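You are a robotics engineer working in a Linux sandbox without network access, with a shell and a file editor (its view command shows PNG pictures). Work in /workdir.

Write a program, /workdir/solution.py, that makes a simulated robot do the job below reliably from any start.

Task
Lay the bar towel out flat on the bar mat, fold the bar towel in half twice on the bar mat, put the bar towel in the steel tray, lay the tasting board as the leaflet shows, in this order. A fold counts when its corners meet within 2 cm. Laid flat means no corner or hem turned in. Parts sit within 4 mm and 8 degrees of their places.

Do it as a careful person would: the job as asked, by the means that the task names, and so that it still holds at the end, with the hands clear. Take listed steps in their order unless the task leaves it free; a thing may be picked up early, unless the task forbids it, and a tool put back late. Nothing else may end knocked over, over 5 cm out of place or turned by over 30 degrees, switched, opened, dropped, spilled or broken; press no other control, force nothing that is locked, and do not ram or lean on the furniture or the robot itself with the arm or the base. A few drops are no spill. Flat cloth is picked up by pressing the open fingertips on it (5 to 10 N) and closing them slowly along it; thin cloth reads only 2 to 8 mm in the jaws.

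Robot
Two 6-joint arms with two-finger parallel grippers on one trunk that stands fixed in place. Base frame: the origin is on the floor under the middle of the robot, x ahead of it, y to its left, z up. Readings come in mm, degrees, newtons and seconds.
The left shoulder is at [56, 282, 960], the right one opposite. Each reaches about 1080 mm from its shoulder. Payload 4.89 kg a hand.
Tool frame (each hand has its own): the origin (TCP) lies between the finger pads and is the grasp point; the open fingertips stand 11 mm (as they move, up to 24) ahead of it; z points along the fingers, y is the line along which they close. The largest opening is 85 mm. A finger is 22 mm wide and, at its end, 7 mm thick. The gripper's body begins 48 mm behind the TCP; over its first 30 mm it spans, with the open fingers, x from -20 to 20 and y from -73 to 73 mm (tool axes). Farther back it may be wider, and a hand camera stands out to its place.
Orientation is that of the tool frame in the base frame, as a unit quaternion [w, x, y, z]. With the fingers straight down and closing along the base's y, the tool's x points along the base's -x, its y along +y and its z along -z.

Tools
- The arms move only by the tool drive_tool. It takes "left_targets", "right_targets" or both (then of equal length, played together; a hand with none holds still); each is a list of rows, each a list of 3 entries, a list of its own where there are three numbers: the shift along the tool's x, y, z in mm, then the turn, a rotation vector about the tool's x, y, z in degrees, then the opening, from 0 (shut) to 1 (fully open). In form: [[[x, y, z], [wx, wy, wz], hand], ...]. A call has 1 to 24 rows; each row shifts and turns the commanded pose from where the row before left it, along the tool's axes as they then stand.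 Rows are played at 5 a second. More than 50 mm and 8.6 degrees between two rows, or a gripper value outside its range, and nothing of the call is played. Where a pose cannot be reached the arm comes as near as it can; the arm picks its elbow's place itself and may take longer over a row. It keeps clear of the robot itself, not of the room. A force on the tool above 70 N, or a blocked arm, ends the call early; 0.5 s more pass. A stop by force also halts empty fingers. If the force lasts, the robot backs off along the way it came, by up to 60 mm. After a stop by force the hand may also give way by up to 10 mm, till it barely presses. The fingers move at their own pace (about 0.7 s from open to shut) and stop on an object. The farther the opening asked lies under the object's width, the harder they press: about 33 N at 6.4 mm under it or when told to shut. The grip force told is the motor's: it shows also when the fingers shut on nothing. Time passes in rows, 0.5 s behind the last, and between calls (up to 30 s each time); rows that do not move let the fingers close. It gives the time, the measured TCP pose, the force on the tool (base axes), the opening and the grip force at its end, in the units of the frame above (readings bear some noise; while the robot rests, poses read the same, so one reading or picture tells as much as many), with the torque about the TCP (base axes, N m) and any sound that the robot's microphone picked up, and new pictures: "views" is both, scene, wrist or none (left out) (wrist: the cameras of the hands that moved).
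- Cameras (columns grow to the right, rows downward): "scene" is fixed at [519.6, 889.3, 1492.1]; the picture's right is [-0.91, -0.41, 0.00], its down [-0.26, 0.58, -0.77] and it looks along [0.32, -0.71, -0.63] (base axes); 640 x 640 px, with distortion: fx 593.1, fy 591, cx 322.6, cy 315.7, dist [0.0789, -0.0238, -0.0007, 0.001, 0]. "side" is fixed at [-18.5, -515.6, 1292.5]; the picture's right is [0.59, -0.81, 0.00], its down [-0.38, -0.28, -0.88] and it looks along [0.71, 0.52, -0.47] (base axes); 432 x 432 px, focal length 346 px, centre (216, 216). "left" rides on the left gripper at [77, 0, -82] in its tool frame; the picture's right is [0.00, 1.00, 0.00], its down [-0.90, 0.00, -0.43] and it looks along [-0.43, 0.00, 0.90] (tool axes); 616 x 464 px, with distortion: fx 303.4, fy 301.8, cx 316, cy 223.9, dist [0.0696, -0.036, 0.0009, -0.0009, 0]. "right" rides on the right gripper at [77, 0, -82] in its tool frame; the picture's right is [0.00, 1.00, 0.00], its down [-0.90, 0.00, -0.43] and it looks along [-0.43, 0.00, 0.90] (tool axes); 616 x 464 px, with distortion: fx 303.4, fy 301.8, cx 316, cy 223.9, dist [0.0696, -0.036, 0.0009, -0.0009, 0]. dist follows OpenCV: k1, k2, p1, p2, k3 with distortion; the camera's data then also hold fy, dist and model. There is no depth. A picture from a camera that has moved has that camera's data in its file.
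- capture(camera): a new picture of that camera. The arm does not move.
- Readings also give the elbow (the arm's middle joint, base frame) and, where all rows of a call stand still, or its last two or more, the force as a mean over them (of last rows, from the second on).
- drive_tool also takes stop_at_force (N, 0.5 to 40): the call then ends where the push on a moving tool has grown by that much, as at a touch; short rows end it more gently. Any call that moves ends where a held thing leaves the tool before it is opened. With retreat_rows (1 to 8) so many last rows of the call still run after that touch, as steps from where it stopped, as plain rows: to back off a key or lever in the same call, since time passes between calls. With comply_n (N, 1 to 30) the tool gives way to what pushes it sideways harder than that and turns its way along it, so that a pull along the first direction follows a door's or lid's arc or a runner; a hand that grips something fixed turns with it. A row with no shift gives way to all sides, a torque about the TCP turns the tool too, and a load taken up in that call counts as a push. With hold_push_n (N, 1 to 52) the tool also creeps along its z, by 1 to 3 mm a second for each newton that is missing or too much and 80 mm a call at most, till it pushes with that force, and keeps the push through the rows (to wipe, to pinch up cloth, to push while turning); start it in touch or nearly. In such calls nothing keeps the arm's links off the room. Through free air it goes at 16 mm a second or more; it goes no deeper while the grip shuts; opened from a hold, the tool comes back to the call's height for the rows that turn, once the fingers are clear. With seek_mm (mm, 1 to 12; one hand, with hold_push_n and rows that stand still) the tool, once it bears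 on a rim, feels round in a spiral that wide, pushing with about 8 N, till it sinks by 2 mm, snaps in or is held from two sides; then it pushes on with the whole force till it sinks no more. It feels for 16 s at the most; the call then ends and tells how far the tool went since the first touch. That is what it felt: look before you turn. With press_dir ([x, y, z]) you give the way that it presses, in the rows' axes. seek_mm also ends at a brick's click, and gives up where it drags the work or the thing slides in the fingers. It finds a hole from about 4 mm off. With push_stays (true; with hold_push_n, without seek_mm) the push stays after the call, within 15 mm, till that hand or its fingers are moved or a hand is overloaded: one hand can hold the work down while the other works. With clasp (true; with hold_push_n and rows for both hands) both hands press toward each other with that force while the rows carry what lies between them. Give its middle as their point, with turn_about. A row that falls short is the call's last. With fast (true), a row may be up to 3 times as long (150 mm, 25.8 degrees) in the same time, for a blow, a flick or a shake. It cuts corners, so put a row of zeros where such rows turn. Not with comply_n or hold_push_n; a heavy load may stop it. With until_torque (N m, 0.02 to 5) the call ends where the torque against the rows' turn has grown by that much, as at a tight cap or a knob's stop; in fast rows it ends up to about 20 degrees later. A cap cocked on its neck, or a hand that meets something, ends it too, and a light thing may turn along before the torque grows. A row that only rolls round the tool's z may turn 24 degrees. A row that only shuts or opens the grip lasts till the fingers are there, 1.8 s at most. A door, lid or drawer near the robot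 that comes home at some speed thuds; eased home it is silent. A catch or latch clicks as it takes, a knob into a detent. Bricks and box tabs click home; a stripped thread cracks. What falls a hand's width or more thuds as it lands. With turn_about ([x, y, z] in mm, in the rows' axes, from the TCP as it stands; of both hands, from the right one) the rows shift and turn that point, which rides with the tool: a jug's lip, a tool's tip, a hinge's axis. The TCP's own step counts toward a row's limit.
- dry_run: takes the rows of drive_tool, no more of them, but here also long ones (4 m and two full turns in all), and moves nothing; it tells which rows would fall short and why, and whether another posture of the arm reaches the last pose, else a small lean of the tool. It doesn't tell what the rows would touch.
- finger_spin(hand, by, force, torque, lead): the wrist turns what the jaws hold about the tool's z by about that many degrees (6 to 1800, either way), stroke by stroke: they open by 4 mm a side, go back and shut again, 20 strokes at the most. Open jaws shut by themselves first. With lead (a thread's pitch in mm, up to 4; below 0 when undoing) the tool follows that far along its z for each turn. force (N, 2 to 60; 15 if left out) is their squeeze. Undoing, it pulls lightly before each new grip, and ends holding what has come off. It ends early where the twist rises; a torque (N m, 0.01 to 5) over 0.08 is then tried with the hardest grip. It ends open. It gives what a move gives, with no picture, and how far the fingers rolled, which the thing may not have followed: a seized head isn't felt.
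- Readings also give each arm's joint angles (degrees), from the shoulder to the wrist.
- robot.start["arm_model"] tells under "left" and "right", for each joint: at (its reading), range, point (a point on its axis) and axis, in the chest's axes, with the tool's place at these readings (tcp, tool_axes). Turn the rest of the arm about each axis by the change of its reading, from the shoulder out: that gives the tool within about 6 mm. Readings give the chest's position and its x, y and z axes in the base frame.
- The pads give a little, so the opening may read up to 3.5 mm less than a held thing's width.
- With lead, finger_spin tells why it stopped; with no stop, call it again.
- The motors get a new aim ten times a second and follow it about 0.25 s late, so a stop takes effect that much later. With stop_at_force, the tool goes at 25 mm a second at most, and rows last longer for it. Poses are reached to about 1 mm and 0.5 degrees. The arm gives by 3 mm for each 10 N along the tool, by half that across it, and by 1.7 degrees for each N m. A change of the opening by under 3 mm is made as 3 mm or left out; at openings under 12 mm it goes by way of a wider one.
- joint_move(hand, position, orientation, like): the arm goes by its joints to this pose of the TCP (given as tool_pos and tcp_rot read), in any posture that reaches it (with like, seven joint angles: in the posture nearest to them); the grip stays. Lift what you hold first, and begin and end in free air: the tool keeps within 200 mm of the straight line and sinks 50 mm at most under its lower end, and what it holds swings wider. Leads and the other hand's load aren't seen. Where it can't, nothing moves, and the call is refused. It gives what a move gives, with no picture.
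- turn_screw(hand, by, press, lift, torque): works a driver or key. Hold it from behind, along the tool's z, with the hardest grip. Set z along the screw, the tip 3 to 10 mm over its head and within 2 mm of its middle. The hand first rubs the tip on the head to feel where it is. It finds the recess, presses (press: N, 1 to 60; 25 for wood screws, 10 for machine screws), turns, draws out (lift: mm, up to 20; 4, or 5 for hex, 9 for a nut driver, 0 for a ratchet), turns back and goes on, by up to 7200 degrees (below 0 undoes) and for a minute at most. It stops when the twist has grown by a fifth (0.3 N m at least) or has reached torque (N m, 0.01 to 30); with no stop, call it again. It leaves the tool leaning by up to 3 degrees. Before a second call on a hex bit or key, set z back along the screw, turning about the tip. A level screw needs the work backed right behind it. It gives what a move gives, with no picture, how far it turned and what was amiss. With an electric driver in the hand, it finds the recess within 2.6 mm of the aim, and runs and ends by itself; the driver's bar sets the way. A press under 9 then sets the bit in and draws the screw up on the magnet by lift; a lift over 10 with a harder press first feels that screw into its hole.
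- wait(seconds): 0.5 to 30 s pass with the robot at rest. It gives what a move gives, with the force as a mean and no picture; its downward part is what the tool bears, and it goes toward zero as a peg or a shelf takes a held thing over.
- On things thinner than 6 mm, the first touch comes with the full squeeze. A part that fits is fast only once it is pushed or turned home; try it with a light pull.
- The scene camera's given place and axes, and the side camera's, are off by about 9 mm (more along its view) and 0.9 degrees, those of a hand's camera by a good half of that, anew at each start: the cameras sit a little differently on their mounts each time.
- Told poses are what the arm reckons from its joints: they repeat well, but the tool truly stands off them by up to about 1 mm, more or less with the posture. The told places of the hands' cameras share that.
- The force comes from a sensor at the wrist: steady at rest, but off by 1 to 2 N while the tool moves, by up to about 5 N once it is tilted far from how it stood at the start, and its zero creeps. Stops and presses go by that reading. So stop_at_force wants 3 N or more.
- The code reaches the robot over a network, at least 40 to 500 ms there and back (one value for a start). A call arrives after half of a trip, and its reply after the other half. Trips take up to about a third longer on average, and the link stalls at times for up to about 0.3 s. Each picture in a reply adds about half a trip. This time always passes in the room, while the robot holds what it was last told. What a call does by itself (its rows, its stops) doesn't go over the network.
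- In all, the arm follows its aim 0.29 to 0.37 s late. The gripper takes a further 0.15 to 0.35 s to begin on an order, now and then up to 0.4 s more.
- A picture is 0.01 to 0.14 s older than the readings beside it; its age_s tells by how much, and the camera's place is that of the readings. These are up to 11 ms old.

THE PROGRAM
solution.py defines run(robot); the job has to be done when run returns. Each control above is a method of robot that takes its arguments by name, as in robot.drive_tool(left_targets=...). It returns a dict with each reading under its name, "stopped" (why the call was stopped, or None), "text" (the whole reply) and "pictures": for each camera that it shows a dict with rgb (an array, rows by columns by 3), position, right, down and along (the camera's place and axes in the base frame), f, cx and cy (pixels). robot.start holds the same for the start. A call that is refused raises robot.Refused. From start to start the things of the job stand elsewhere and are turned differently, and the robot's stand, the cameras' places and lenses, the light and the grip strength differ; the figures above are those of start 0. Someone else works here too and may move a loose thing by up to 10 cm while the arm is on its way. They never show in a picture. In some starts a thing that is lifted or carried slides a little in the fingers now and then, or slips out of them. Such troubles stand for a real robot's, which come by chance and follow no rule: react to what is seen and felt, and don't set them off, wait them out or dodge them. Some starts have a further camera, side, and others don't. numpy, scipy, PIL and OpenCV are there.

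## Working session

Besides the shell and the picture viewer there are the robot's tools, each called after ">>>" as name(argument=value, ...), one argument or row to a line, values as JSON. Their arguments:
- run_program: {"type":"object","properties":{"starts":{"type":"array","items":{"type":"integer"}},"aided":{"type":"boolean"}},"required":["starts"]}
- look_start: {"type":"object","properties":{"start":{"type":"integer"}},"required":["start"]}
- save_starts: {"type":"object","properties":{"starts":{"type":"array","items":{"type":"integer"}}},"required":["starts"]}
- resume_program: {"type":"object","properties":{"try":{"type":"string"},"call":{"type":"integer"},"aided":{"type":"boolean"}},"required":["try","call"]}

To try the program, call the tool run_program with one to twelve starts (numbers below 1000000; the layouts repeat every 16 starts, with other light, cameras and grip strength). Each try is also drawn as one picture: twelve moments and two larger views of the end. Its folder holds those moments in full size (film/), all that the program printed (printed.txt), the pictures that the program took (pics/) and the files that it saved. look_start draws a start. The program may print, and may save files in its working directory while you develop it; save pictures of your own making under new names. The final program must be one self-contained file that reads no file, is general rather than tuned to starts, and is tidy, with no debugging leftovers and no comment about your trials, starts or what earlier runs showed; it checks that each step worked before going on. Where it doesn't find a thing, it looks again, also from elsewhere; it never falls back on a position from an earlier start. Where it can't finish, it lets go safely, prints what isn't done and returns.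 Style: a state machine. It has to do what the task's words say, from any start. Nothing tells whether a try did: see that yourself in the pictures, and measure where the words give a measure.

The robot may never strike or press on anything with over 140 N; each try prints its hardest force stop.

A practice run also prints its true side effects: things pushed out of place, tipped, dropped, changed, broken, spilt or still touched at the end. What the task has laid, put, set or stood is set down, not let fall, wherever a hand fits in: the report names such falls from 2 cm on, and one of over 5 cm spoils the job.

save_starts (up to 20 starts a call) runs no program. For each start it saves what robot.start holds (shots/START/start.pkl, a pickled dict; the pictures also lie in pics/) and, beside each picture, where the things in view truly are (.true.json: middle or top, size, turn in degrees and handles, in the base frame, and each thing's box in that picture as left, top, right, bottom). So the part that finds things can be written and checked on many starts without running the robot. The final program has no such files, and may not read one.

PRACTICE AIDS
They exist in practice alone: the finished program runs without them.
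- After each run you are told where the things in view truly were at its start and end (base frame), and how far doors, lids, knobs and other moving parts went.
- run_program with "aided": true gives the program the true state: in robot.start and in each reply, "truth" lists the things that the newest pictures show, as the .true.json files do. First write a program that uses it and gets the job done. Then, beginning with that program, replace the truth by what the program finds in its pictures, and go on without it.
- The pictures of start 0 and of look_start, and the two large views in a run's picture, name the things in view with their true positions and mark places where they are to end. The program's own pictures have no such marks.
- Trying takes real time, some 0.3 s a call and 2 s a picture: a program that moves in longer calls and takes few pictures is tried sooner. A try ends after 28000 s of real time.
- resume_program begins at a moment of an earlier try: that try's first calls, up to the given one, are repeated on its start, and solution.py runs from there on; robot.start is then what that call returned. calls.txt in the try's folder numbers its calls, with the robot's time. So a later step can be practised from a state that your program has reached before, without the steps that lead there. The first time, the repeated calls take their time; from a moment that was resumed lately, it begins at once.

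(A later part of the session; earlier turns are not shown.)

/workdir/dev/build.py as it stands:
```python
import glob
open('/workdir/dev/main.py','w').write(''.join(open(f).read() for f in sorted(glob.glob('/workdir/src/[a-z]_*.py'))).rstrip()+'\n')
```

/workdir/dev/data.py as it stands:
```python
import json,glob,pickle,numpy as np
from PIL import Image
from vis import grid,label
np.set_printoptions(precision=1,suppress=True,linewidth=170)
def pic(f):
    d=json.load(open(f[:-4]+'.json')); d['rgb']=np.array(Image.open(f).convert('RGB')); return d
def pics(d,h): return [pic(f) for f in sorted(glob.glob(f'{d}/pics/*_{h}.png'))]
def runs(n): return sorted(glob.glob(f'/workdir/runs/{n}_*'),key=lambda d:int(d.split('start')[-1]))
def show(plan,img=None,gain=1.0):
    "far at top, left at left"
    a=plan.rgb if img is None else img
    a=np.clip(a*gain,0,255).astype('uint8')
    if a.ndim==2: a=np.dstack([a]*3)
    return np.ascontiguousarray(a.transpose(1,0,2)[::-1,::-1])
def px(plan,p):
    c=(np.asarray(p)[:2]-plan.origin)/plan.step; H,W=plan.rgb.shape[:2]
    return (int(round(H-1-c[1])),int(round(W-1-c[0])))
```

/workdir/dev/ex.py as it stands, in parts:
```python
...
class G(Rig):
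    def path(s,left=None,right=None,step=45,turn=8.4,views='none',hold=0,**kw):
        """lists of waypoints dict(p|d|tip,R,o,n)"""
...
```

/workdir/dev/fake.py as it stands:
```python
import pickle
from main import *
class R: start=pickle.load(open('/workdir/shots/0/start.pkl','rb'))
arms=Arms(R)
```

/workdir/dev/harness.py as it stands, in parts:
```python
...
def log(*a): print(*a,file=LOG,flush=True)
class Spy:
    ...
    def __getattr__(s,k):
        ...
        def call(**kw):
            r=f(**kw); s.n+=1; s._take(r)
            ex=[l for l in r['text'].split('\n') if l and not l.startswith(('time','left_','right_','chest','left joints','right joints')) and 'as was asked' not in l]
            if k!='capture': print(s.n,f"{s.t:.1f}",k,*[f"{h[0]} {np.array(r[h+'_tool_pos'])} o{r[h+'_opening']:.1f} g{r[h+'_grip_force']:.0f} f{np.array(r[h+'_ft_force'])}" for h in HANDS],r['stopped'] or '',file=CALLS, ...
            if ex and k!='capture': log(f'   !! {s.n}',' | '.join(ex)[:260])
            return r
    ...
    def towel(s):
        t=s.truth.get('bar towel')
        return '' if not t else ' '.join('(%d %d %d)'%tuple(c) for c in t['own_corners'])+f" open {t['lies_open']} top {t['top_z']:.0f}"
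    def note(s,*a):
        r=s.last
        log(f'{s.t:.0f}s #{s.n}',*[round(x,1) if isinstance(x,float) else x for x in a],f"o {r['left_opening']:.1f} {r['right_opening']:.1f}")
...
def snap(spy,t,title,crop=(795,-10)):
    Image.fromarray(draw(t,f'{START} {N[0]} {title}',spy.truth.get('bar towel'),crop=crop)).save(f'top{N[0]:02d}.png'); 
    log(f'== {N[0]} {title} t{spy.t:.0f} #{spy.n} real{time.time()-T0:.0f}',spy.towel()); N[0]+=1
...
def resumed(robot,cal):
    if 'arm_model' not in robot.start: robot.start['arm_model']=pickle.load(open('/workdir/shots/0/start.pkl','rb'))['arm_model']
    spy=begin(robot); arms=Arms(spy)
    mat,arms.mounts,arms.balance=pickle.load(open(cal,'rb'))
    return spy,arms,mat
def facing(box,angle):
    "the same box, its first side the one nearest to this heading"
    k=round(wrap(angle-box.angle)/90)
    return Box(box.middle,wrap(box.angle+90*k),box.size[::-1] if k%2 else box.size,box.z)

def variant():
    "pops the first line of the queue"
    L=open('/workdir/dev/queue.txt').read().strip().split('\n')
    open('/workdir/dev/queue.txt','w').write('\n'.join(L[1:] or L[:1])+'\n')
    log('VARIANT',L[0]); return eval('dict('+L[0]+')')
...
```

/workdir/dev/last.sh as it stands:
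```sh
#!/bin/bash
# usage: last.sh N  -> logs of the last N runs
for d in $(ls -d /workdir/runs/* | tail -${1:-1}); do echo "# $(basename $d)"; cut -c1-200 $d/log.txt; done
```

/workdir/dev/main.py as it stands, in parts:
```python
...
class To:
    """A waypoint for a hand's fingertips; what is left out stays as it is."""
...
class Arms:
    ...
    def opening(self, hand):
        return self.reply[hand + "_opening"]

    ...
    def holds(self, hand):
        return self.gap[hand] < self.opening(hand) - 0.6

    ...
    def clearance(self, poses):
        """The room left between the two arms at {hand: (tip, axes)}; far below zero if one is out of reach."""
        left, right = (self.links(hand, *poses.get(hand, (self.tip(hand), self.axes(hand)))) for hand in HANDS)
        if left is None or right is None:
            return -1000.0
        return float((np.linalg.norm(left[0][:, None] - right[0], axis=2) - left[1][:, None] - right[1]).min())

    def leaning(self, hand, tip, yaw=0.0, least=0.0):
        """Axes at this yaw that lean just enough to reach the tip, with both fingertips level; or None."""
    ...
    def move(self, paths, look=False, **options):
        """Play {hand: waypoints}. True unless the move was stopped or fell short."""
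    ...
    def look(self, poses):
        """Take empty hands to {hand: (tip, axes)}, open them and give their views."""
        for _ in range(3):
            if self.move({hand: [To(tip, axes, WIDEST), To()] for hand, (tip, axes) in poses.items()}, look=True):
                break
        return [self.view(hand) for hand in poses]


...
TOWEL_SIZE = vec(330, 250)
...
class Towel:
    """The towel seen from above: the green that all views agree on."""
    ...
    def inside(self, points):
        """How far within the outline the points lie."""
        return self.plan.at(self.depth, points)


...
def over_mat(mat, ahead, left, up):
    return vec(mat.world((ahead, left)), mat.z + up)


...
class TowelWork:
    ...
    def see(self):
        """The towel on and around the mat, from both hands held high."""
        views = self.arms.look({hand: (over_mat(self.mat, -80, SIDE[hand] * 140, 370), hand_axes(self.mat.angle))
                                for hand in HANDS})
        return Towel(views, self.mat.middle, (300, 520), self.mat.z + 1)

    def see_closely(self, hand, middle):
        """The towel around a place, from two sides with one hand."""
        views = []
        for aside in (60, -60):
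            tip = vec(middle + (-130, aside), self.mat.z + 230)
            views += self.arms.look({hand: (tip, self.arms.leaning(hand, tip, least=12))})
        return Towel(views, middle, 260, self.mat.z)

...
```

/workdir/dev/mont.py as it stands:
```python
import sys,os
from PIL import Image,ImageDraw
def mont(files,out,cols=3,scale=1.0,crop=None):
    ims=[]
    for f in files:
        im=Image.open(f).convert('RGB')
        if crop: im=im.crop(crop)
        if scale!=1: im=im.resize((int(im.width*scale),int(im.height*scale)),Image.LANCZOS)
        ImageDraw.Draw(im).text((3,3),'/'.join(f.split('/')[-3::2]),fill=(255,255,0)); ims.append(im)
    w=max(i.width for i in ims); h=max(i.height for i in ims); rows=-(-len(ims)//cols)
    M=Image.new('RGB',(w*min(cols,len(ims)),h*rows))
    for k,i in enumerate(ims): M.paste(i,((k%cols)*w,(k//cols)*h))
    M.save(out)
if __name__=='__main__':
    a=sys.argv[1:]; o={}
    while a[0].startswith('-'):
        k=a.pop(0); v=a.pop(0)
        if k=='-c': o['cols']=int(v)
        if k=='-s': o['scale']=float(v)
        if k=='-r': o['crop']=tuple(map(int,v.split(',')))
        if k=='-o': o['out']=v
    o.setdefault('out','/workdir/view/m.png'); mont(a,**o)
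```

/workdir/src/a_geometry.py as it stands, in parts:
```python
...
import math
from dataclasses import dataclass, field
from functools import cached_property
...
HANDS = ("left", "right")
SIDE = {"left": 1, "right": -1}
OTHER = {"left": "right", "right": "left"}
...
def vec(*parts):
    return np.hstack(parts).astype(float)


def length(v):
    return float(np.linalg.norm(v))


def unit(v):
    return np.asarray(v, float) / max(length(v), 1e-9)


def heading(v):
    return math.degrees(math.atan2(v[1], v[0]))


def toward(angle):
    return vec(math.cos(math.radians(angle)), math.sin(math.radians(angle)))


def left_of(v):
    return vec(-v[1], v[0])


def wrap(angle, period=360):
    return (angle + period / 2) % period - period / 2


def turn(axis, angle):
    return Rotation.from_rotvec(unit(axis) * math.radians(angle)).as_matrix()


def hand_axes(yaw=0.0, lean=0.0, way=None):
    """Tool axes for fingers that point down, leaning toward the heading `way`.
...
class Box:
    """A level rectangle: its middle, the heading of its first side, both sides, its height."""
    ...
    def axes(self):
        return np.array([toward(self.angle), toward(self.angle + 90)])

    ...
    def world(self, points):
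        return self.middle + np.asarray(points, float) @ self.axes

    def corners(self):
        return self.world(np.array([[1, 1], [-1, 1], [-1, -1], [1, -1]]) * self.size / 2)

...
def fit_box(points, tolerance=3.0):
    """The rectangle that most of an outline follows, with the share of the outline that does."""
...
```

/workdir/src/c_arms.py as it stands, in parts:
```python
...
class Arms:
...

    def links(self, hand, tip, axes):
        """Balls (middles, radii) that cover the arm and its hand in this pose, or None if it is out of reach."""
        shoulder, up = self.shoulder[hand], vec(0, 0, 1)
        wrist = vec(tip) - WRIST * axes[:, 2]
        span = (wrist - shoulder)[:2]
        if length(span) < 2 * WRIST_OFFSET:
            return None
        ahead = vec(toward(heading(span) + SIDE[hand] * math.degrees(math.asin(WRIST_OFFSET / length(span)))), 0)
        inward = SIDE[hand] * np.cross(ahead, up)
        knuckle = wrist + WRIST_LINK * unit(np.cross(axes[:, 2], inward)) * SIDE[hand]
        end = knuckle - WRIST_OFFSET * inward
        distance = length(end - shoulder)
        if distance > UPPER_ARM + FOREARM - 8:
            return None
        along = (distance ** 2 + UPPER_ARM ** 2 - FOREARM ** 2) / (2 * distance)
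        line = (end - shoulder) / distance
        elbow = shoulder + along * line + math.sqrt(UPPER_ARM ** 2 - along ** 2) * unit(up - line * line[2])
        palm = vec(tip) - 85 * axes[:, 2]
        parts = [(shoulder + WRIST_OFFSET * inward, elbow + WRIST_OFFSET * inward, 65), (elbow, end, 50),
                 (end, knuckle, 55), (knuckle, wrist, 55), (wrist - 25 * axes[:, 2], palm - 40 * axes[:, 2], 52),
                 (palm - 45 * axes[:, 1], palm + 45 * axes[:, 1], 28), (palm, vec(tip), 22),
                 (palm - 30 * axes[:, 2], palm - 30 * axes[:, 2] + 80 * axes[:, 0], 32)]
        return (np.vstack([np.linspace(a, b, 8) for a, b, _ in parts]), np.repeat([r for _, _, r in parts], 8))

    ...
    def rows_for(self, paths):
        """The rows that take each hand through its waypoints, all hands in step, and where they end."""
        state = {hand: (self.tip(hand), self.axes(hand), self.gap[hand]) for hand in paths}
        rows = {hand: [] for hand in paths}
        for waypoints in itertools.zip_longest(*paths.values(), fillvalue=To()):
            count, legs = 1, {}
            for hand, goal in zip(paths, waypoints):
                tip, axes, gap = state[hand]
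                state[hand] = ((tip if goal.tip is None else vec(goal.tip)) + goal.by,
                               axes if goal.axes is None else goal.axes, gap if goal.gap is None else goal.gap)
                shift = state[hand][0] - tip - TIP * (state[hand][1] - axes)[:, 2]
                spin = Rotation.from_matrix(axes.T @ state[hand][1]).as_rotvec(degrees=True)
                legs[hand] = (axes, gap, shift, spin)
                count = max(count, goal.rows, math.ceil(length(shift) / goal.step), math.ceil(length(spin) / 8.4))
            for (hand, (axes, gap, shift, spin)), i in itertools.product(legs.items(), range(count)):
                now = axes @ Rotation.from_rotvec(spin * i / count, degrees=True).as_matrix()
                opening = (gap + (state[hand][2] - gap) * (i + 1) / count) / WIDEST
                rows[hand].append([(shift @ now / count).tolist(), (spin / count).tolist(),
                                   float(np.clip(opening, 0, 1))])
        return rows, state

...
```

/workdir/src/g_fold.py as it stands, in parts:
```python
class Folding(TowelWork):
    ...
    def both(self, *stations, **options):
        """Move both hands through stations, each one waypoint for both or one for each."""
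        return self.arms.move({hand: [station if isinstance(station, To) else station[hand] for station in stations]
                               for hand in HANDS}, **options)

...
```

View /workdir/view/m.png

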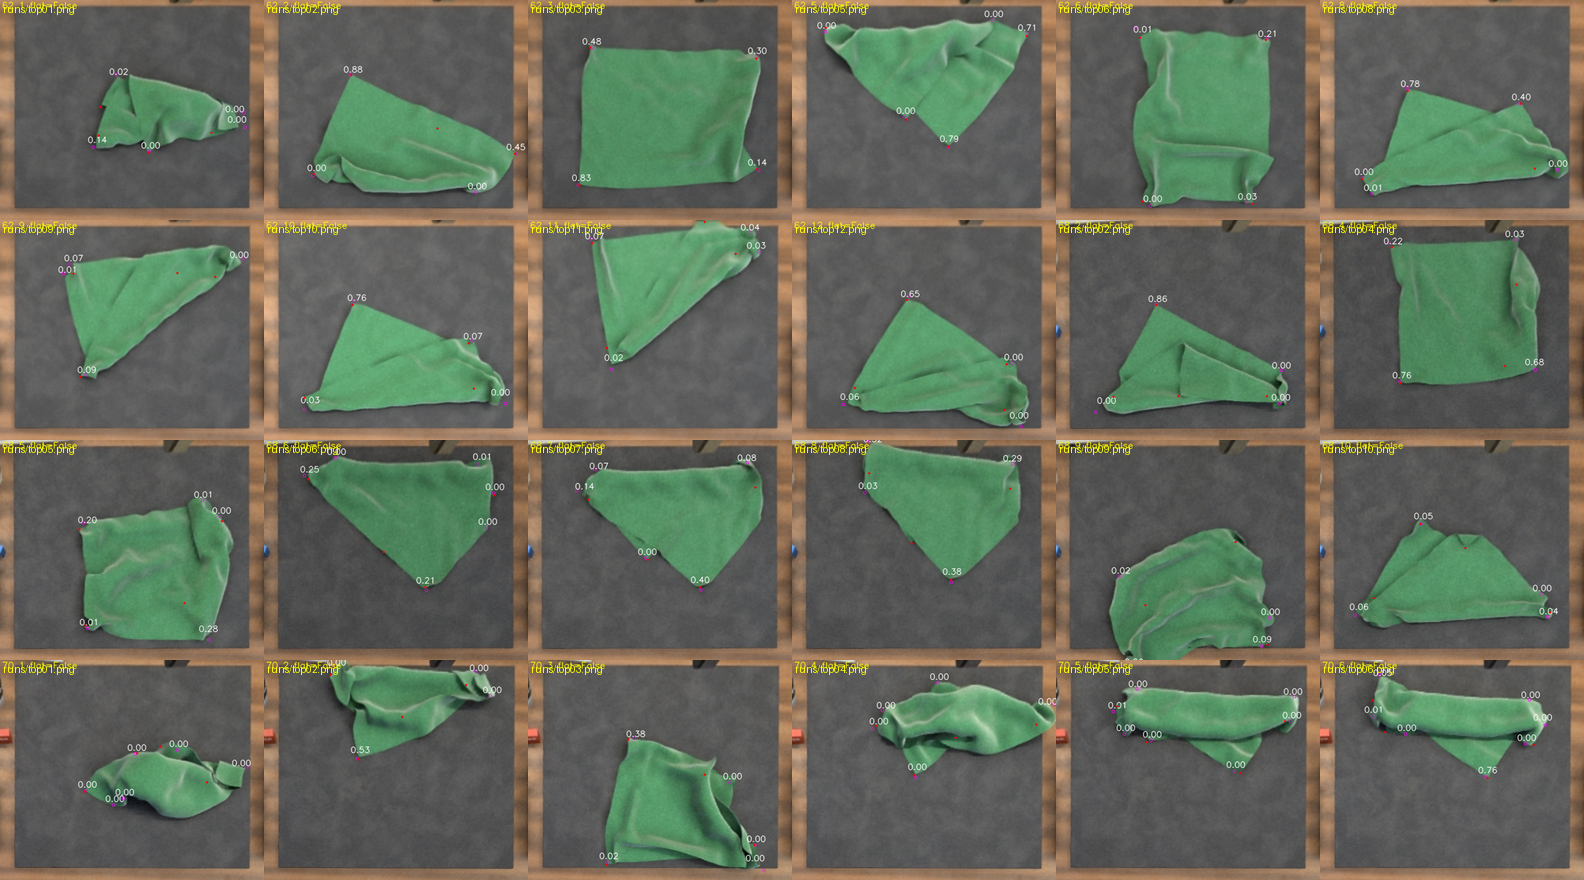

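```bash
cd /workdir; mkdir -p old; cp src/f_towel_work.py src/g_fold.py old/; rm src/g_fold.py
sed -i 's/^from dataclasses import dataclass, field/from dataclasses import dataclass, replace/' src/a_geometry.py
cat > src/f_towel_work.py <<'E'
# ---------------------------------------------------------------- cloth in two hands

PAR = dict(gap=43, row=30, inset=13, back=6, extra=5, press=4, shake=0, brush=60)
ROOM = 12.0             # the least room between the two arms


@dataclass
class Stance:
    """Both hands side by side with their cameras outward, closing along the heading `angle`.

    `up` is the fingertips' height over the mat. The hands lean apart by `splay` and point ahead by `tilt`.
    """
    middle: np.ndarray
    angle: float
    span: float
    up: float = 0.0
    splay: tuple = (4.0, 4.0)
    tilt: float = 0.0

    def but(self, ahead=0.0, **changes):
        changed = replace(self, **changes)
        return replace(changed, middle=changed.middle + ahead * toward(changed.angle))

    def blend(self, other, share):
        return Stance(*(np.add(np.multiply(a, 1 - share), np.multiply(b, share))
                        for a, b in zip(vars(self).values(), vars(other).values())))


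class Hands:
    """Both hands at work on cloth."""

    def __init__(self, arms, mat):
        self.arms, self.mat = arms, mat

    def poses(self, stance):
        line = toward(stance.angle + 90)
        return {hand: (vec(stance.middle + SIDE[hand] * line * stance.span / 2, self.mat.z + stance.up),
                       turn(vec(-line, 0), stance.tilt) @ hand_axes(stance.angle - SIDE[hand] * 90, lean))
                for hand, lean in zip(HANDS, stance.splay)}

    def fits(self, stance):
        poses = self.poses(stance)
        rolls = [stance.angle - SIDE[hand] * 90 - heading(poses[hand][0] - self.arms.shoulder[hand]) for hand in HANDS]
        return max(map(abs, rolls)) < 166 and self.arms.clearance(poses) > ROOM

    def eased(self, stance, rise=0):
        """The stance with the least further lean at which it fits, or None.

        With a `rise` it keeps its tilt and also fits that much higher.
        """
        changes = itertools.product((0, 6, 12, 18, 24, -10, -16, -22, -30), repeat=2)
        changes = itertools.product(changes, (0,) if rise else (0, 10, 20, 30, 40, 50, -10, -20))
        for splay, tilt in sorted(changes, key=lambda change: length(vec(change[0], 0.8 * change[1]))):
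            tried = stance.but(splay=tuple(np.add(stance.splay, splay)), tilt=stance.tilt + tilt)
            if self.fits(tried) and (not rise or self.fits(tried.but(up=tried.up + rise))):
                return tried
        return None

    def at(self, stance, **pace):
        return {hand: To(tip, axes, **pace) for hand, (tip, axes) in self.poses(stance).items()}

    def near(self, stance, **pace):
        return self.at(self.eased(stance) or stance, **pace)

    def both(self, *stations, **options):
        """Move both hands through stations, each one waypoint for both or one for each."""
        return self.arms.move({hand: [station if isinstance(station, To) else station[hand] for station in stations]
                               for hand in HANDS}, **options)

    def carry(self, *stations):
        """True if the hands arrive and both still hold cloth."""
        return self.both(*stations) and all(self.arms.holds(hand) for hand in HANDS)

    def rise(self, hands=HANDS):
        for _ in range(2):
            if self.arms.move({hand: [To(by=(0, 0, 20), rows=2), To(by=(0, 0, 80))] for hand in hands}):
                return

    def clamp(self, hands=HANDS):
        """Ease off the mat and shut the grips by stages, so that they follow the cloth as it gives. True if all hold."""
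        arms = self.arms
        arms.move({hand: [To(by=(0, 0, 2)), To(gap=7), To(gap=3.5), To(gap=0), To(rows=2)] for hand in hands})
        for _ in range(3):
            weak = [hand for hand in hands if arms.reply[hand + "_grip_force"] < 18 or arms.opening(hand) > 7]
            note('grip', *[arms.reply[hand + "_grip_force"] for hand in hands])
            if not weak:
                break
            arms.move({hand: [To(by=(0, 0, 2), gap=3.5), To(rows=2), To(gap=0), To(rows=2)] for hand in weak})
        return all(arms.holds(hand) for hand in hands)

    def pinch(self, stance, gap):
        """Press the open fingertips on the cloth and pinch up a pleat in each hand. True if both have one."""
        if not self.both(self.at(stance.but(up=80), gap=gap), To(), self.at(stance.but(up=6), step=25)):
            return False
        self.both(To(rows=3), To(gap=14, rows=5), hold_push_n=6)
        return self.clamp()

    def let_go(self, hands=HANDS):
        arms = self.arms
        arms.move({hand: [To(gap=22, by=(0, 0, 2), rows=2), To(rows=3), To(by=-35 * arms.axes(hand)[:, 2], rows=4),
                          To(by=(0, 0, 70))] for hand in hands})

    def put_down(self):
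        """After a slip: lower whatever the hands still hold to the mat, and let go."""
        arms, mat = self.arms, self.mat
        holding = [hand for hand in HANDS if arms.holds(hand)]
        if len(holding) == 2:
            span = min(length(arms.tip("left") - arms.tip("right")), 300)
            self.both(self.near(Stance(mat.world((-50, 0)), mat.angle, span, 10), step=30))
        elif holding:
            hand, other = holding[0], OTHER[holding[0]]
            arms.move({other: [To(by=(0, 0, 60)), To(over_mat(mat, -160, SIDE[other] * 330, 330), hand_axes(mat.angle))]})
            up = max(arms.tip(hand)[2] - mat.z, 120)
            arms.move({hand: [To(over_mat(mat, -30, -SIDE[hand] * 40, up), hand_axes(mat.angle)),
                              To(over_mat(mat, -30, SIDE[hand] * 130, 10), step=30)]})
        self.let_go(holding or HANDS)

    def see(self):
        """The towel on and around the mat, from both hands held high."""
        views = self.arms.look({hand: (over_mat(self.mat, -80, SIDE[hand] * 140, 370), hand_axes(self.mat.angle))
                                for hand in HANDS})
        return Towel(views, self.mat.middle, (300, 520), self.mat.z + 1)

    def see_closely(self, hand, middle):
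        """The towel around a place, from two sides with one hand."""
        views = []
        for aside in (60, -60):
            tip = vec(middle + (-130, aside), self.mat.z + 230)
            views += self.arms.look({hand: (tip, self.arms.leaning(hand, tip, least=12))})
        return Towel(views, middle, 260, self.mat.z)


E
cat > src/g_flatten.py <<'E'
# ---------------------------------------------------------------- laying the towel flat

def towel_lies_flat(towel):
    box, share = fit_box(towel.outline)
    gaps = [np.linalg.norm(towel.outline - corner, axis=1).min() for corner in box.corners()]
    return share > 0.7 and max(gaps) < 8 and (np.sort(box.size) > np.sort(TOWEL_SIZE) - 9).all()


def pinch_place(towel, end, along, inward):
    """The place nearest to an end of an edge at which both open fingertips bear on the cloth."""
    shifts = np.array(sorted(itertools.product(range(0, 90, 2), range(-50, 42, 2)), key=length))
    places = end + (shifts + (PAR['inset'], PAR['row'])) @ np.array([along, inward])
    fingers = [towel.inside(places + a * along + b * inward * (PAR['gap'] / 2 + 2)) for a in (-4, 8) for b in (-1, 1)]
    return places[(np.min(fingers, 0) > 2).argmax()]


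class Flattening(Hands):
    def stance_on(self, towel, a, b):
        """How to pinch the edge between two points, and the way (1 or -1) that leads away from the cloth."""
        along = unit(b - a)
        inward = left_of(along) * np.sign(left_of(along) @ (towel.middle - a))
        a, b = pinch_place(towel, a, along, inward), pinch_place(towel, b, -along, inward)
        if length(b - a) < 110:
            return None
        nearest = wrap(heading(b - a) + 90, 180)
        for angle in (nearest, wrap(nearest + 180)):
            stance = self.eased(Stance((a + b) / 2, angle, length(b - a)), rise=110)
            if stance and abs(angle) < 115:
                return stance, -np.sign(toward(angle) @ inward)
        return None

    def spread(self, stance, way):
        """Lift the towel by an edge, stretch it between the hands and draw it over the mat."""
        arms, mat = self.arms, self.mat
        if not self.pinch(stance, PAR['gap']):
            note('MISS')
            self.let_go()
            return False
        lifted = stance.but(up=110, span=stance.span - 4)
        hanging = Stance(mat.world((-way * 50 - 20, -15)), mat.angle, lifted.span, 300)
        stations = [self.near(lifted.blend(hanging, share)) for share in (0.33, 0.66, 1)]
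        if not self.carry(self.at(lifted, step=30), *stations):
            note('LOST lift')
            self.put_down()
            return False
        self.both({hand: To(by=vec(mat.axes[1] * SIDE[hand] * (400 - lifted.span) / 2, 0), step=5) for hand in HANDS},
                  stop_at_force=3)
        span = length(arms.tip("left") - arms.tip("right")) - 6
        note('taut', stance.span, span + 6)
        depth = TOWEL_SIZE[0] if span < 265 else TOWEL_SIZE[1]
        hang = depth - PAR['row'] - 15
        edge = -mat.size[0] / 2 + (10 if span < 265 else 25) + (depth if way > 0 else 0)
        end = Stance(mat.world((edge - way * (PAR['row'] + PAR['gap'] / 2), -20 if span < 320 else -5)), mat.angle, span)
        run = hang + PAR['brush']
        if not self.carry(self.near(end.but(-way * run, up=hang + 40)), To(rows=3),
                          self.near(end.but(-way * (run - 40), up=hang - 20), step=20),
                          self.near(end.but(-way * run / 2, up=hang / 2), step=25),
                          self.near(end.but(-way * 45, up=40), step=25),
                          self.near(end.but(way * PAR['back'], up=18), step=20), To(),
                          self.near(end.but(up=6), rows=2)):
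            note('LOST lay')
            self.put_down()
            return False
        gap = PAR['gap'] + PAR['extra']
        self.both(To(rows=3), To(gap=gap, by=vec(way * mat.axes[0] * gap / 2, 0), rows=6), To(), hold_push_n=PAR['press'])
        self.rise()
        return True


E
cat > solution.py <<'E'
import sys
sys.path.insert(0,'/workdir/dev')
from harness import *
def run(robot):
    spy,arms,mat=resumed(robot,'/workdir/runs/010_start65/cal.pkl'); mat.z=744
    w=Flattening(arms,mat); V=variant(); PAR.update(V)
    for k in range(5):
        t=w.see(); snap(spy,t,f'flat={towel_lies_flat(t)}')
        if k==4: break
        box=fit_box(t.outline)[0]; C=box.corners()
        cs=[min(t.corners,key=lambda c:length(c.point-p)) for p in C]
        es=[(cs[i].clean+cs[i-1].clean+length(C[i]-C[i-1])/50,i) for i in range(4)]
        for _,i in sorted(es)[::-1]:
            s=w.stance_on(t,C[i],C[i-1])
            if s: break
        log(s); w.spread(*s)
E
echo "" > dev/queue.txt; echo "back=6" > dev/queue.txt
python3 dev/build.py; cd dev; python3 - <<'E'
from fake import *
import time
w=Flattening(arms,Box(vec(800,-10),0,vec(370,430),744))
for mid,ang,span in (((670,-10),0,304),((860,-10),0,304),((790,90),-90,304),((790,90),90,304),((790,-110),-90,304),((790,-110),90,304),((920,0),0,224),((765,130),90,224),((765,-150),-90,224),((800,0),45,130),((800,0),80,130)):
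    t=time.time(); s=w.eased(Stance(vec(mid),ang,span),rise=110); print(mid,ang,span,s and s.splay,round(time.time()-t,2))
for x,up,span in ((1025,325,224),(955,245,304),(575,245,304),(560,325,224),(900,6,224)):
    t=time.time(); s=w.eased(Stance(vec(x,-30),0,span,up)); print(x,up,span,s and (s.splay,s.tilt),round(time.time()-t,2))
E
```

```text
(670, -10) 0 304 (np.float64(4.0), np.float64(4.0)) 0.0
(860, -10) 0 304 (np.float64(4.0), np.float64(4.0)) 0.0
(790, 90) -90 304 (np.float64(-12.0), np.float64(4.0)) 0.01
(790, 90) 90 304 None 0.03
(790, -110) -90 304 None 0.03
(790, -110) 90 304 (np.float64(4.0), np.float64(-12.0)) 0.01
(920, 0) 0 224 (np.float64(10.0), np.float64(10.0)) 0.0
(765, 130) 90 224 (np.float64(28.0), np.float64(-26.0)) 0.03
(765, -150) -90 224 (np.float64(-26.0), np.float64(28.0)) 0.03
(800, 0) 45 130 (np.float64(4.0), np.float64(4.0)) 0.0
(800, 0) 80 130 (np.float64(22.0), np.float64(-6.0)) 0.01
1025 325 224 ((np.float64(4.0), np.float64(4.0)), 40.0) 0.08
955 245 304 ((np.float64(4.0), np.float64(4.0)), 20.0) 0.01
575 245 304 ((np.float64(4.0), np.float64(4.0)), 0.0) 0.0
560 325 224 ((np.float64(4.0), np.float64(4.0)), 0.0) 0.0
900 6 224 ((np.float64(4.0), np.float64(4.0)), 0.0) 0.0
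```

>>> resume_program(
  try="010_start65",
  call=50,
  aided=true,
)

```text
start 65: the program ran to its end; ended at 195 s after 17 calls; force stops 0; side effects: none; picture: runs/022_start65/film.png
truly, at the start (base frame, mm): bar towel middle [945.0, -341.0, 761.0], its own corners [[885.0, -362.0, 741.0], [950.0, -431.0, 759.0], [985.0, -422.0, 744.0], [872.0, -274.0, 741.0]], 20% lying open; bar mat top [800.0, -10.0, 744.0], turned -90.0 degrees; towel tray top [725.0, -375.0, 744.0], turned -90.0 degrees; yellow taster glass middle [930.0, 329.0, 776.0], turned -81.0 degrees; yellow name block middle [849.0, 390.0, 756.0], turned -112.0 degrees; red taster glass middle [944.0, 486.0, 776.0], turned -79.0 degrees; red name block middle [800.0, 247.0, 756.0], turned -99.0 degrees; black taster glass middle [954.0, 247.0, 776.0], turned -100.0 degrees; black name block middle [843.0, 460.0, 756.0], turned -49.0 degrees; blue taster glass middle [951.0, 413.0, 776.0], turned -109.0 degrees; blue name block middle [820.0, 312.0, 756.0], turned -109.0 degrees; steel tray middle [725.0, -375.0, 751.0], turned -90.0 degrees
truly, at the end (base frame, mm): bar towel middle [787.0, -21.0, 746.0], its own corners [[950.0, -133.0, 747.0], [955.0, 93.0, 746.0], [624.0, 110.0, 747.0], [621.0, -145.0, 745.0]], 95% lying open; bar mat top [800.0, -10.0, 744.0], turned -90.0 degrees; towel tray top [725.0, -375.0, 744.0], turned -90.0 degrees; yellow taster glass middle [930.0, 329.0, 776.0], turned -81.0 degrees; yellow name block middle [849.0, 390.0, 756.0], turned -112.0 degrees; red taster glass middle [944.0, 486.0, 776.0], turned -79.0 degrees; red name block middle [800.0, 247.0, 756.0], turned -99.0 degrees; black taster glass middle [954.0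, 247.0, 776.0], turned -100.0 degrees; black name block middle [843.0, 460.0, 756.0], turned -49.0 degrees; blue taster glass middle [951.0, 413.0, 776.0], turned -109.0 degrees; blue name block middle [820.0, 312.0, 756.0], turned -109.0 degrees
```

```bash
cd /workdir; dev/last.sh; python3 dev/mont.py -c 3 -s 1 runs/022_start65/top*.png
```

```text
# 022_start65
VARIANT back=6
== 0 flat=False t136 #1 real9 (950 -133 747) (955 93 746) (624 110 747) (621 -145 745) open 0.95 top 760
(Stance(middle=array([ 785., -110.]), angle=91.02694924065565, span=311.27893508598214, up=0.0, splay=(np.float64(4.0), np.float64(-12.0)), tilt=0.0), np.float64(-1.0))
   !! 2 right hand out of reach, approached as far as the arm can: row 21 (row 21: joint 6 at its end (1 is at the shoulder); short by 11.0 mm and 7.0 degrees)
144s #3 MISS o 42.4 42.4
== 1 flat=False t151 #5 real36 (950 -133 747) (955 93 746) (624 110 747) (621 -145 745) open 0.95 top 760
(Stance(middle=array([ 785., -110.]), angle=91.06829103560318, span=311.48139079505165, up=0.0, splay=(np.float64(4.0), np.float64(-12.0)), tilt=0.0), np.float64(-1.0))
   !! 6 right hand out of reach, approached as far as the arm can: row 21 (row 21: joint 6 at its end (1 is at the shoulder); short by 11.0 mm and 7.0 degrees)
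158s #7 MISS o 42.4 42.4
== 2 flat=False t166 #9 real63 (950 -133 747) (955 93 746) (624 110 747) (621 -145 745) open 0.95 top 760
(Stance(middle=array([ 784., -110.]), angle=91.04366953795483, span=310.92760359569735, up=0.0, splay=(np.float64(4.0), np.float64(-12.0)), tilt=0.0), np.float64(-1.0))
   !! 10 right hand out of reach, approached as far as the arm can: row 21 (row 21: joint 6 at its end (1 is at the shoulder); short by 11.0 mm and 7.0 degrees)
172s #11 MISS o 42.4 42.4
== 3 flat=False t180 #13 real90 (950 -133 747) (955 93 746) (624 110 747) (621 -145 745) open 0.95 top 760
(Stance(middle=array([ 784., -110.]), angle=90.97087479441007, span=311.0870559227732, up=0.0, splay=(np.float64(4.0), np.float64(-12.0)), tilt=0.0), np.float64(-1.0))
   !! 14 right hand out of reach, approached as far as the arm can: row 21 (row 21: joint 6 at its end (1 is at the shoulder); short by 13.0 mm and 7.0 degrees)
187s #15 MISS o 42.4 42.4
== 4 flat=False t195 #17 real116 (950 -133 747) (955 93 746) (624 110 747) (621 -145 745) open 0.95 top 760
```

View /workdir/view/m.png

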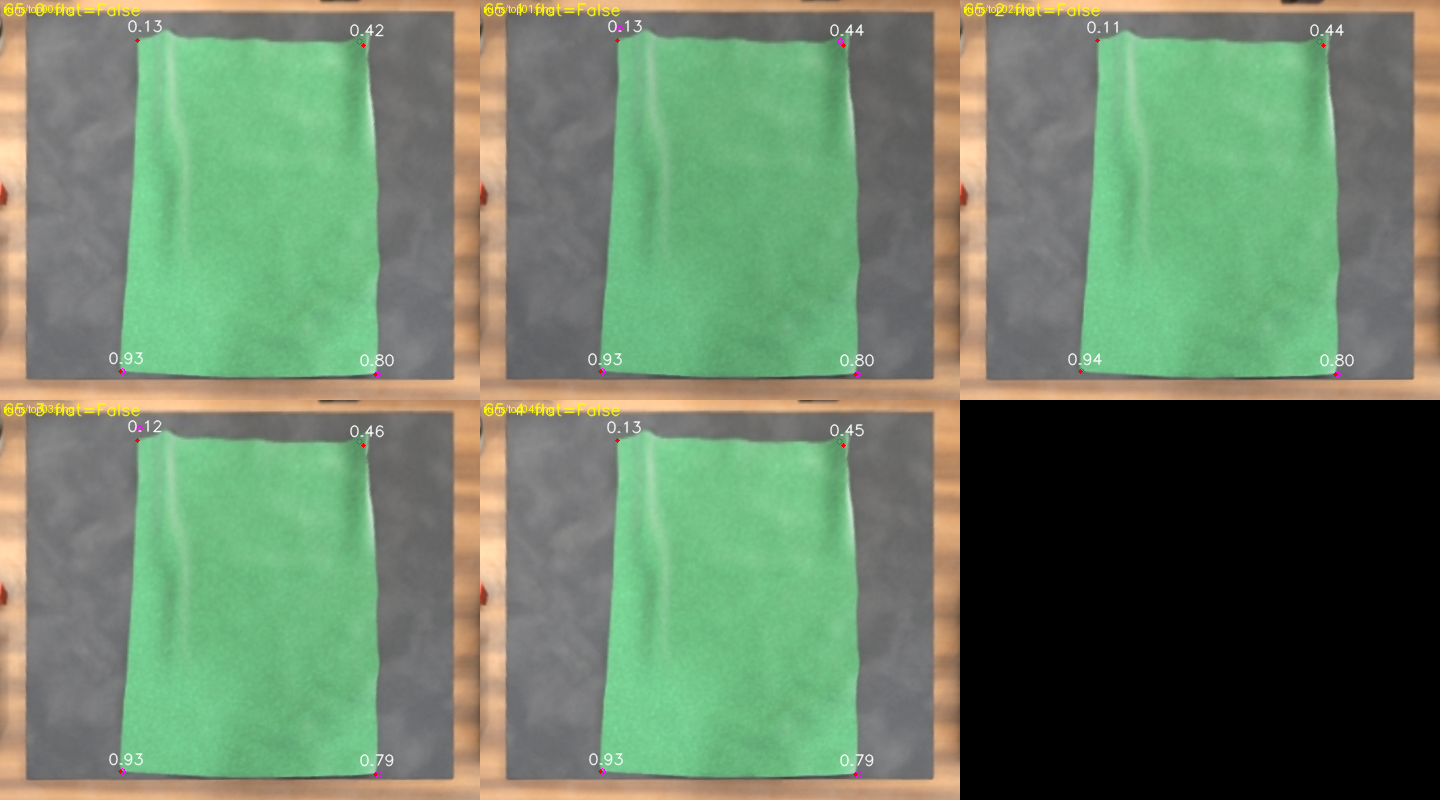

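```bash
cd /workdir; python3 - <<'E'
import re
p='src/c_arms.py'; s=open(p).read()
s=s.replace('''    def links(self, hand, tip, axes):''','''    def roll(self, hand, tip, axes):
        """About how far the wrist is turned from the middle of its range."""
        return wrap(heading(-axes[:, 0]) - heading(tip - self.shoulder[hand]))

    def links(self, hand, tip, axes):''')
s=s.replace('''                legs[hand] = (axes, gap, shift, spin)
''','''                roll = self.roll(hand, *state[hand][:2]) - self.roll(hand, tip, axes)
                if abs(roll) > 120 and length(spin) > 120 and roll * (axes @ spin)[2] < 0:
                    spin *= 1 - 360 / length(spin)
                legs[hand] = (axes, gap, shift, spin)
''')
open(p,'w').write(s)
p='src/g_flatten.py'; s=open(p).read()
s=s.replace('''        for angle in (nearest, wrap(nearest + 180)):
            stance = self.eased(Stance((a + b) / 2, angle, length(b - a)), rise=110)
            if stance and abs(angle) < 115:
                return stance, -np.sign(toward(angle) @ inward)
        return None
''','''        stances = [self.eased(Stance((a + b) / 2, angle, length(b - a)), rise=110)
                   for angle in (nearest, wrap(nearest + 180)) if abs(angle) < 110]
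        stance = min(filter(None, stances), key=lambda stance: length(stance.splay), default=None)
        return stance and (stance, -np.sign(toward(stance.angle) @ inward))
''')
open(p,'w').write(s)
E
python3 dev/build.py
```

```text
(no output)
```

>>> resume_program(
  try="010_start65",
  call=50,
  aided=true,
)

```text
start 65: the program ran to its end; ended at 280 s after 45 calls; force stops 0; side effects: none; picture: runs/023_start65/film.png
truly, at the start (base frame, mm): bar towel middle [945.0, -341.0, 761.0], its own corners [[885.0, -362.0, 741.0], [950.0, -431.0, 759.0], [985.0, -422.0, 744.0], [872.0, -274.0, 741.0]], 20% lying open; bar mat top [800.0, -10.0, 744.0], turned -90.0 degrees; towel tray top [725.0, -375.0, 744.0], turned -90.0 degrees; yellow taster glass middle [930.0, 329.0, 776.0], turned -81.0 degrees; yellow name block middle [849.0, 390.0, 756.0], turned -112.0 degrees; red taster glass middle [944.0, 486.0, 776.0], turned -79.0 degrees; red name block middle [800.0, 247.0, 756.0], turned -99.0 degrees; black taster glass middle [954.0, 247.0, 776.0], turned -100.0 degrees; black name block middle [843.0, 460.0, 756.0], turned -49.0 degrees; blue taster glass middle [951.0, 413.0, 776.0], turned -109.0 degrees; blue name block middle [820.0, 312.0, 756.0], turned -109.0 degrees; steel tray middle [725.0, -375.0, 751.0], turned -90.0 degrees
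truly, at the end (base frame, mm): bar towel middle [759.0, -30.0, 748.0], its own corners [[640.0, -199.0, 745.0], [877.0, -191.0, 745.0], [867.0, 131.0, 747.0], [636.0, 137.0, 745.0]], 86% lying open; bar mat top [800.0, -10.0, 744.0], turned -90.0 degrees; towel tray top [725.0, -375.0, 744.0], turned -90.0 degrees; yellow taster glass middle [930.0, 329.0, 776.0], turned -81.0 degrees; yellow name block middle [849.0, 390.0, 756.0], turned -112.0 degrees; red taster glass middle [944.0, 486.0, 776.0], turned -79.0 degrees; red name block middle [800.0, 247.0, 756.0], turned -99.0 degrees; black taster glass middle [954.0, 247.0, 776.0], turned -100.0 degrees; black name block middle [843.0, 460.0, 756.0], turned -49.0 degrees; blue taster glass middle [951.0, 413.0, 776.0], turned -109.0 degrees; blue name block middle [820.0, 312.0, 756.0], turned -109.0 degrees
```

```bash
cd /workdir; dev/last.sh | sed 's/np.float64//g'; python3 dev/mont.py -c 3 -s 1 runs/023_start65/top*.png
```

```text
# 023_start65
VARIANT back=6
== 0 flat=False t136 #1 real10 (950 -133 747) (955 93 746) (624 110 747) (621 -145 745) open 0.95 top 760
(Stance(middle=array([ 785., -110.]), angle=91.02694924065565, span=311.27893508598214, up=0.0, splay=((4.0), (-12.0)), tilt=0.0), (-1.0))
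156s #5 grip 28.5 3.0 o 2.3 4.4
158s #6 grip 29.1 28.9 o 2.3 3.1
164s #8 taut 311.3 321.5 o 2.3 3.1
== 1 flat=False t178 #13 real207 (659 -195 745) (877 -209 748) (895 126 747) (662 128 745) open 0.88 top 773
(Stance(middle=array([860., -43.]), angle=-2.8586508308349607, span=309.9057767949862, up=0.0, splay=((4.0), (4.0)), tilt=0.0), (1.0))
193s #16 grip 12.5 14.7 o 2.7 2.7
196s #17 grip 28.8 28.6 o 2.3 2.3
200s #19 taut 309.9 315.8 o 2.3 2.3
== 2 flat=False t214 #24 real395 (637 -194 745) (874 -192 745) (877 134 745) (639 135 745) open 0.87 top 773
(Stance(middle=array([664., -30.]), angle=-0.20498916782258902, span=307.7747519432008, up=0.0, splay=((4.0), (4.0)), tilt=0.0), (-1.0))
224s #27 grip 28.8 28.9 o 2.3 2.3
229s #29 taut 307.8 318.5 o 2.3 2.3
== 3 flat=False t243 #34 real550 (687 -197 745) (895 -200 749) (894 139 745) (663 131 745) open 0.87 top 768
(Stance(middle=array([869., -32.]), angle=-0.19861603626105762, span=310.343072626902, up=0.0, splay=((4.0), (4.0)), tilt=0.0), (1.0))
259s #37 grip 29.0 14.6 o 2.3 2.7
262s #38 grip 28.7 28.9 o 2.3 2.3
266s #40 taut 310.3 316.4 o 2.3 2.3
== 4 flat=False t280 #45 real737 (640 -199 745) (877 -191 745) (867 131 747) (636 137 745) open 0.86 top 774
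```

View /workdir/view/m.png

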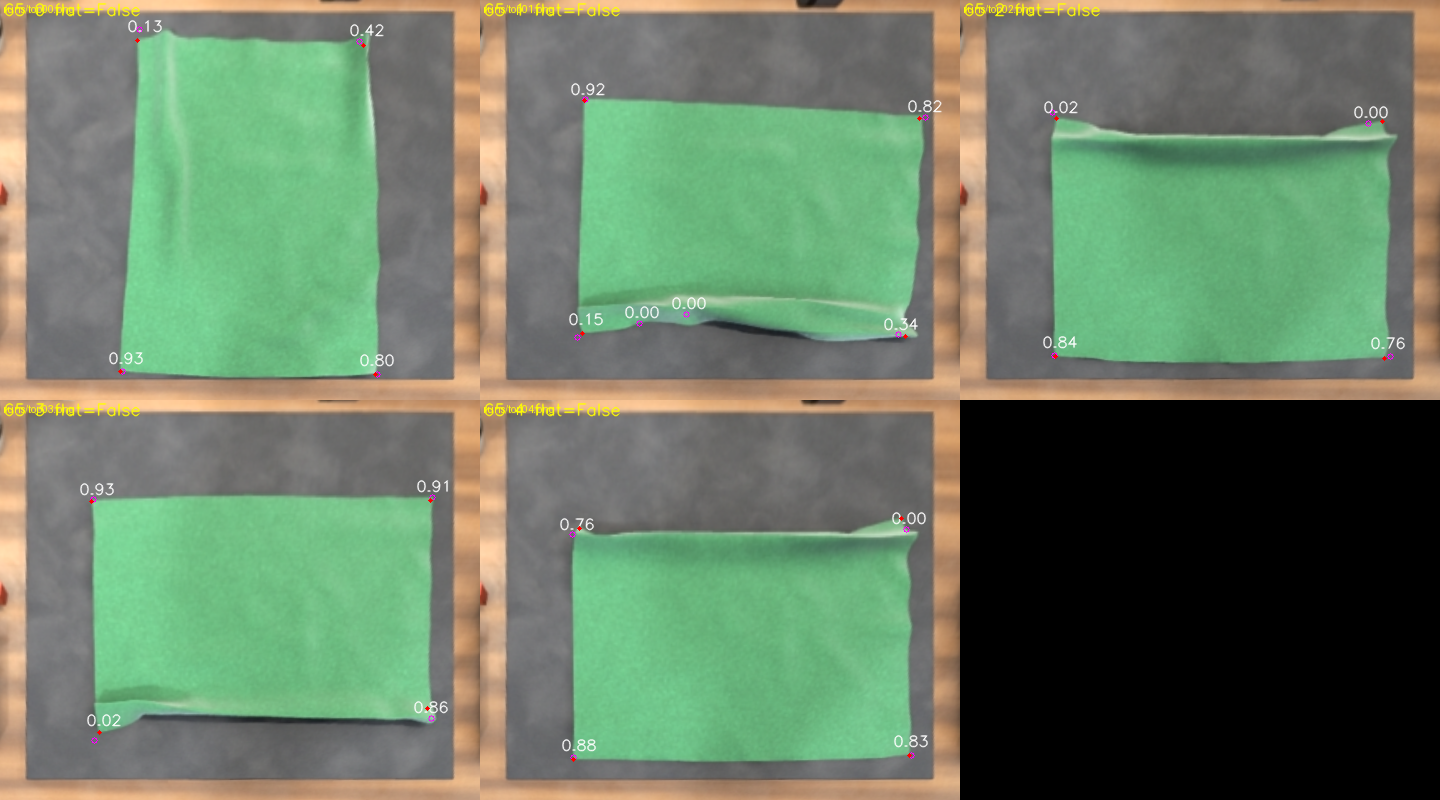

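```bash
cd /workdir; tail -3 runs/023_start65/calls.txt | cut -c1-150; python3 - <<'E'
p='src/g_flatten.py'; s=open(p).read()
s=s.rstrip()+'''

    def draw(self, stance, by, wider=0):
        """Press shut fingertips on the cloth and draw it along the mat."""
        end = stance.but(by, span=stance.span + wider)
        shifts = {hand: self.poses(end)[hand][0] - self.poses(stance)[hand][0] for hand in HANDS}
        if self.both(self.at(stance.but(up=60), gap=0), To(), self.at(stance.but(up=5), step=25)):
            self.both(To(rows=3), {hand: To(by=shifts[hand], step=8) for hand in HANDS}, To(), hold_push_n=PAR['F'])
        self.rise()


'''
open(p,'w').write(s)
E
cat > solution.py <<'E'
import sys
sys.path.insert(0,'/workdir/dev')
from harness import *
def run(robot):
    spy,arms,mat=resumed(robot,'/workdir/runs/010_start65/cal.pkl'); mat.z=744
    w=Flattening(arms,mat); V=variant(); PAR.update(V)
    def see():
        t=w.see(); snap(spy,t,f'flat={towel_lies_flat(t)}'); return t
    def drag(t,way,d):
        box=facing(fit_box(t.outline)[0],0)
        s=w.eased(Stance(box.world((way*(box.size[0]/2-14),0)),box.angle,box.size[1]-36),rise=60)
        w.draw(s,way*d,6)
    t=see(); drag(t,-1,32); t=see()
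    for way,back,extra in ((1,22,10),(-1,22,10)):
        box=facing(fit_box(t.outline)[0],0); C=box.corners()
        i=0 if way<0 else 2
        a,b=(C[1],C[2]) if way>0 else (C[0],C[3])
        PAR.update(back=back,extra=extra)
        w.spread(*w.stance_on(t,a,b)); t=see()
        drag(t,1 if way>0 else -1,25); t=see()
E
echo "F=3" > dev/queue.txt;  python3 dev/build.py
```

```text
93 275.6 s drive_tool
94 277.1 s drive_tool
95 280.2 s drive_tool
```

>>> resume_program(
  try="023_start65",
  call=95,
  aided=true,
)

```text
start 65: the program ran to its end; ended at 390 s after 35 calls; force stops 0; side effects: none; picture: runs/024_start65/film.png
truly, at the start (base frame, mm): bar towel middle [945.0, -341.0, 761.0], its own corners [[885.0, -362.0, 741.0], [950.0, -431.0, 759.0], [985.0, -422.0, 744.0], [872.0, -274.0, 741.0]], 20% lying open; bar mat top [800.0, -10.0, 744.0], turned -90.0 degrees; towel tray top [725.0, -375.0, 744.0], turned -90.0 degrees; yellow taster glass middle [930.0, 329.0, 776.0], turned -81.0 degrees; yellow name block middle [849.0, 390.0, 756.0], turned -112.0 degrees; red taster glass middle [944.0, 486.0, 776.0], turned -79.0 degrees; red name block middle [800.0, 247.0, 756.0], turned -99.0 degrees; black taster glass middle [954.0, 247.0, 776.0], turned -100.0 degrees; black name block middle [843.0, 460.0, 756.0], turned -49.0 degrees; blue taster glass middle [951.0, 413.0, 776.0], turned -109.0 degrees; blue name block middle [820.0, 312.0, 756.0], turned -109.0 degrees; steel tray middle [725.0, -375.0, 751.0], turned -90.0 degrees
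truly, at the end (base frame, mm): bar towel middle [755.0, -32.0, 748.0], its own corners [[628.0, -199.0, 745.0], [865.0, -193.0, 745.0], [870.0, 131.0, 745.0], [637.0, 139.0, 745.0]], 89% lying open; bar mat top [800.0, -10.0, 744.0], turned -90.0 degrees; towel tray top [725.0, -375.0, 744.0], turned -90.0 degrees; yellow taster glass middle [930.0, 329.0, 776.0], turned -81.0 degrees; yellow name block middle [849.0, 390.0, 756.0], turned -112.0 degrees; red taster glass middle [944.0, 486.0, 776.0], turned -79.0 degrees; red name block middle [800.0, 247.0, 756.0], turned -99.0 degrees; black taster glass middle [954.0, 247.0, 776.0], turned -100.0 degrees; black name block middle [843.0, 460.0, 756.0], turned -49.0 degrees; blue taster glass middle [951.0, 413.0, 776.0], turned -109.0 degrees; blue name block middle [820.0, 312.0, 756.0], turned -109.0 degrees
```

```bash
cd /workdir; dev/last.sh | sed 's/np.float64//g'; python3 dev/mont.py -c 3 -s 1 runs/024_start65/top*.png
```

```text
# 024_start65
VARIANT F=3
== 0 flat=False t282 #1 real600 (640 -199 745) (877 -191 745) (867 131 747) (636 137 745) open 0.86 top 774
== 1 flat=False t293 #5 real625 (611 -201 745) (868 -189 747) (854 134 745) (607 138 742) open 0.94 top 769
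310s #8 grip 12.3 18.0 o 2.7 2.3
312s #9 grip 28.9 18.7 o 2.3 2.3
317s #11 taut 311.9 317.8 o 2.3 2.3
== 2 flat=False t331 #16 real769 (644 -195 745) (873 -199 748) (875 139 745) (671 133 745) open 0.83 top 776
== 3 flat=False t342 #20 real790 (647 -192 745) (894 -200 747) (897 139 745) (669 133 745) open 0.87 top 772
357s #23 grip 19.4 13.1 o 2.3 2.7
360s #24 grip 19.3 28.4 o 2.3 2.3
364s #26 taut 312.1 315.4 o 2.3 2.3
== 4 flat=False t378 #31 real902 (651 -198 745) (865 -193 745) (871 134 745) (659 138 745) open 0.81 top 776
== 5 flat=False t390 #35 real920 (628 -199 745) (865 -193 745) (870 131 745) (637 139 745) open 0.89 top 773
```

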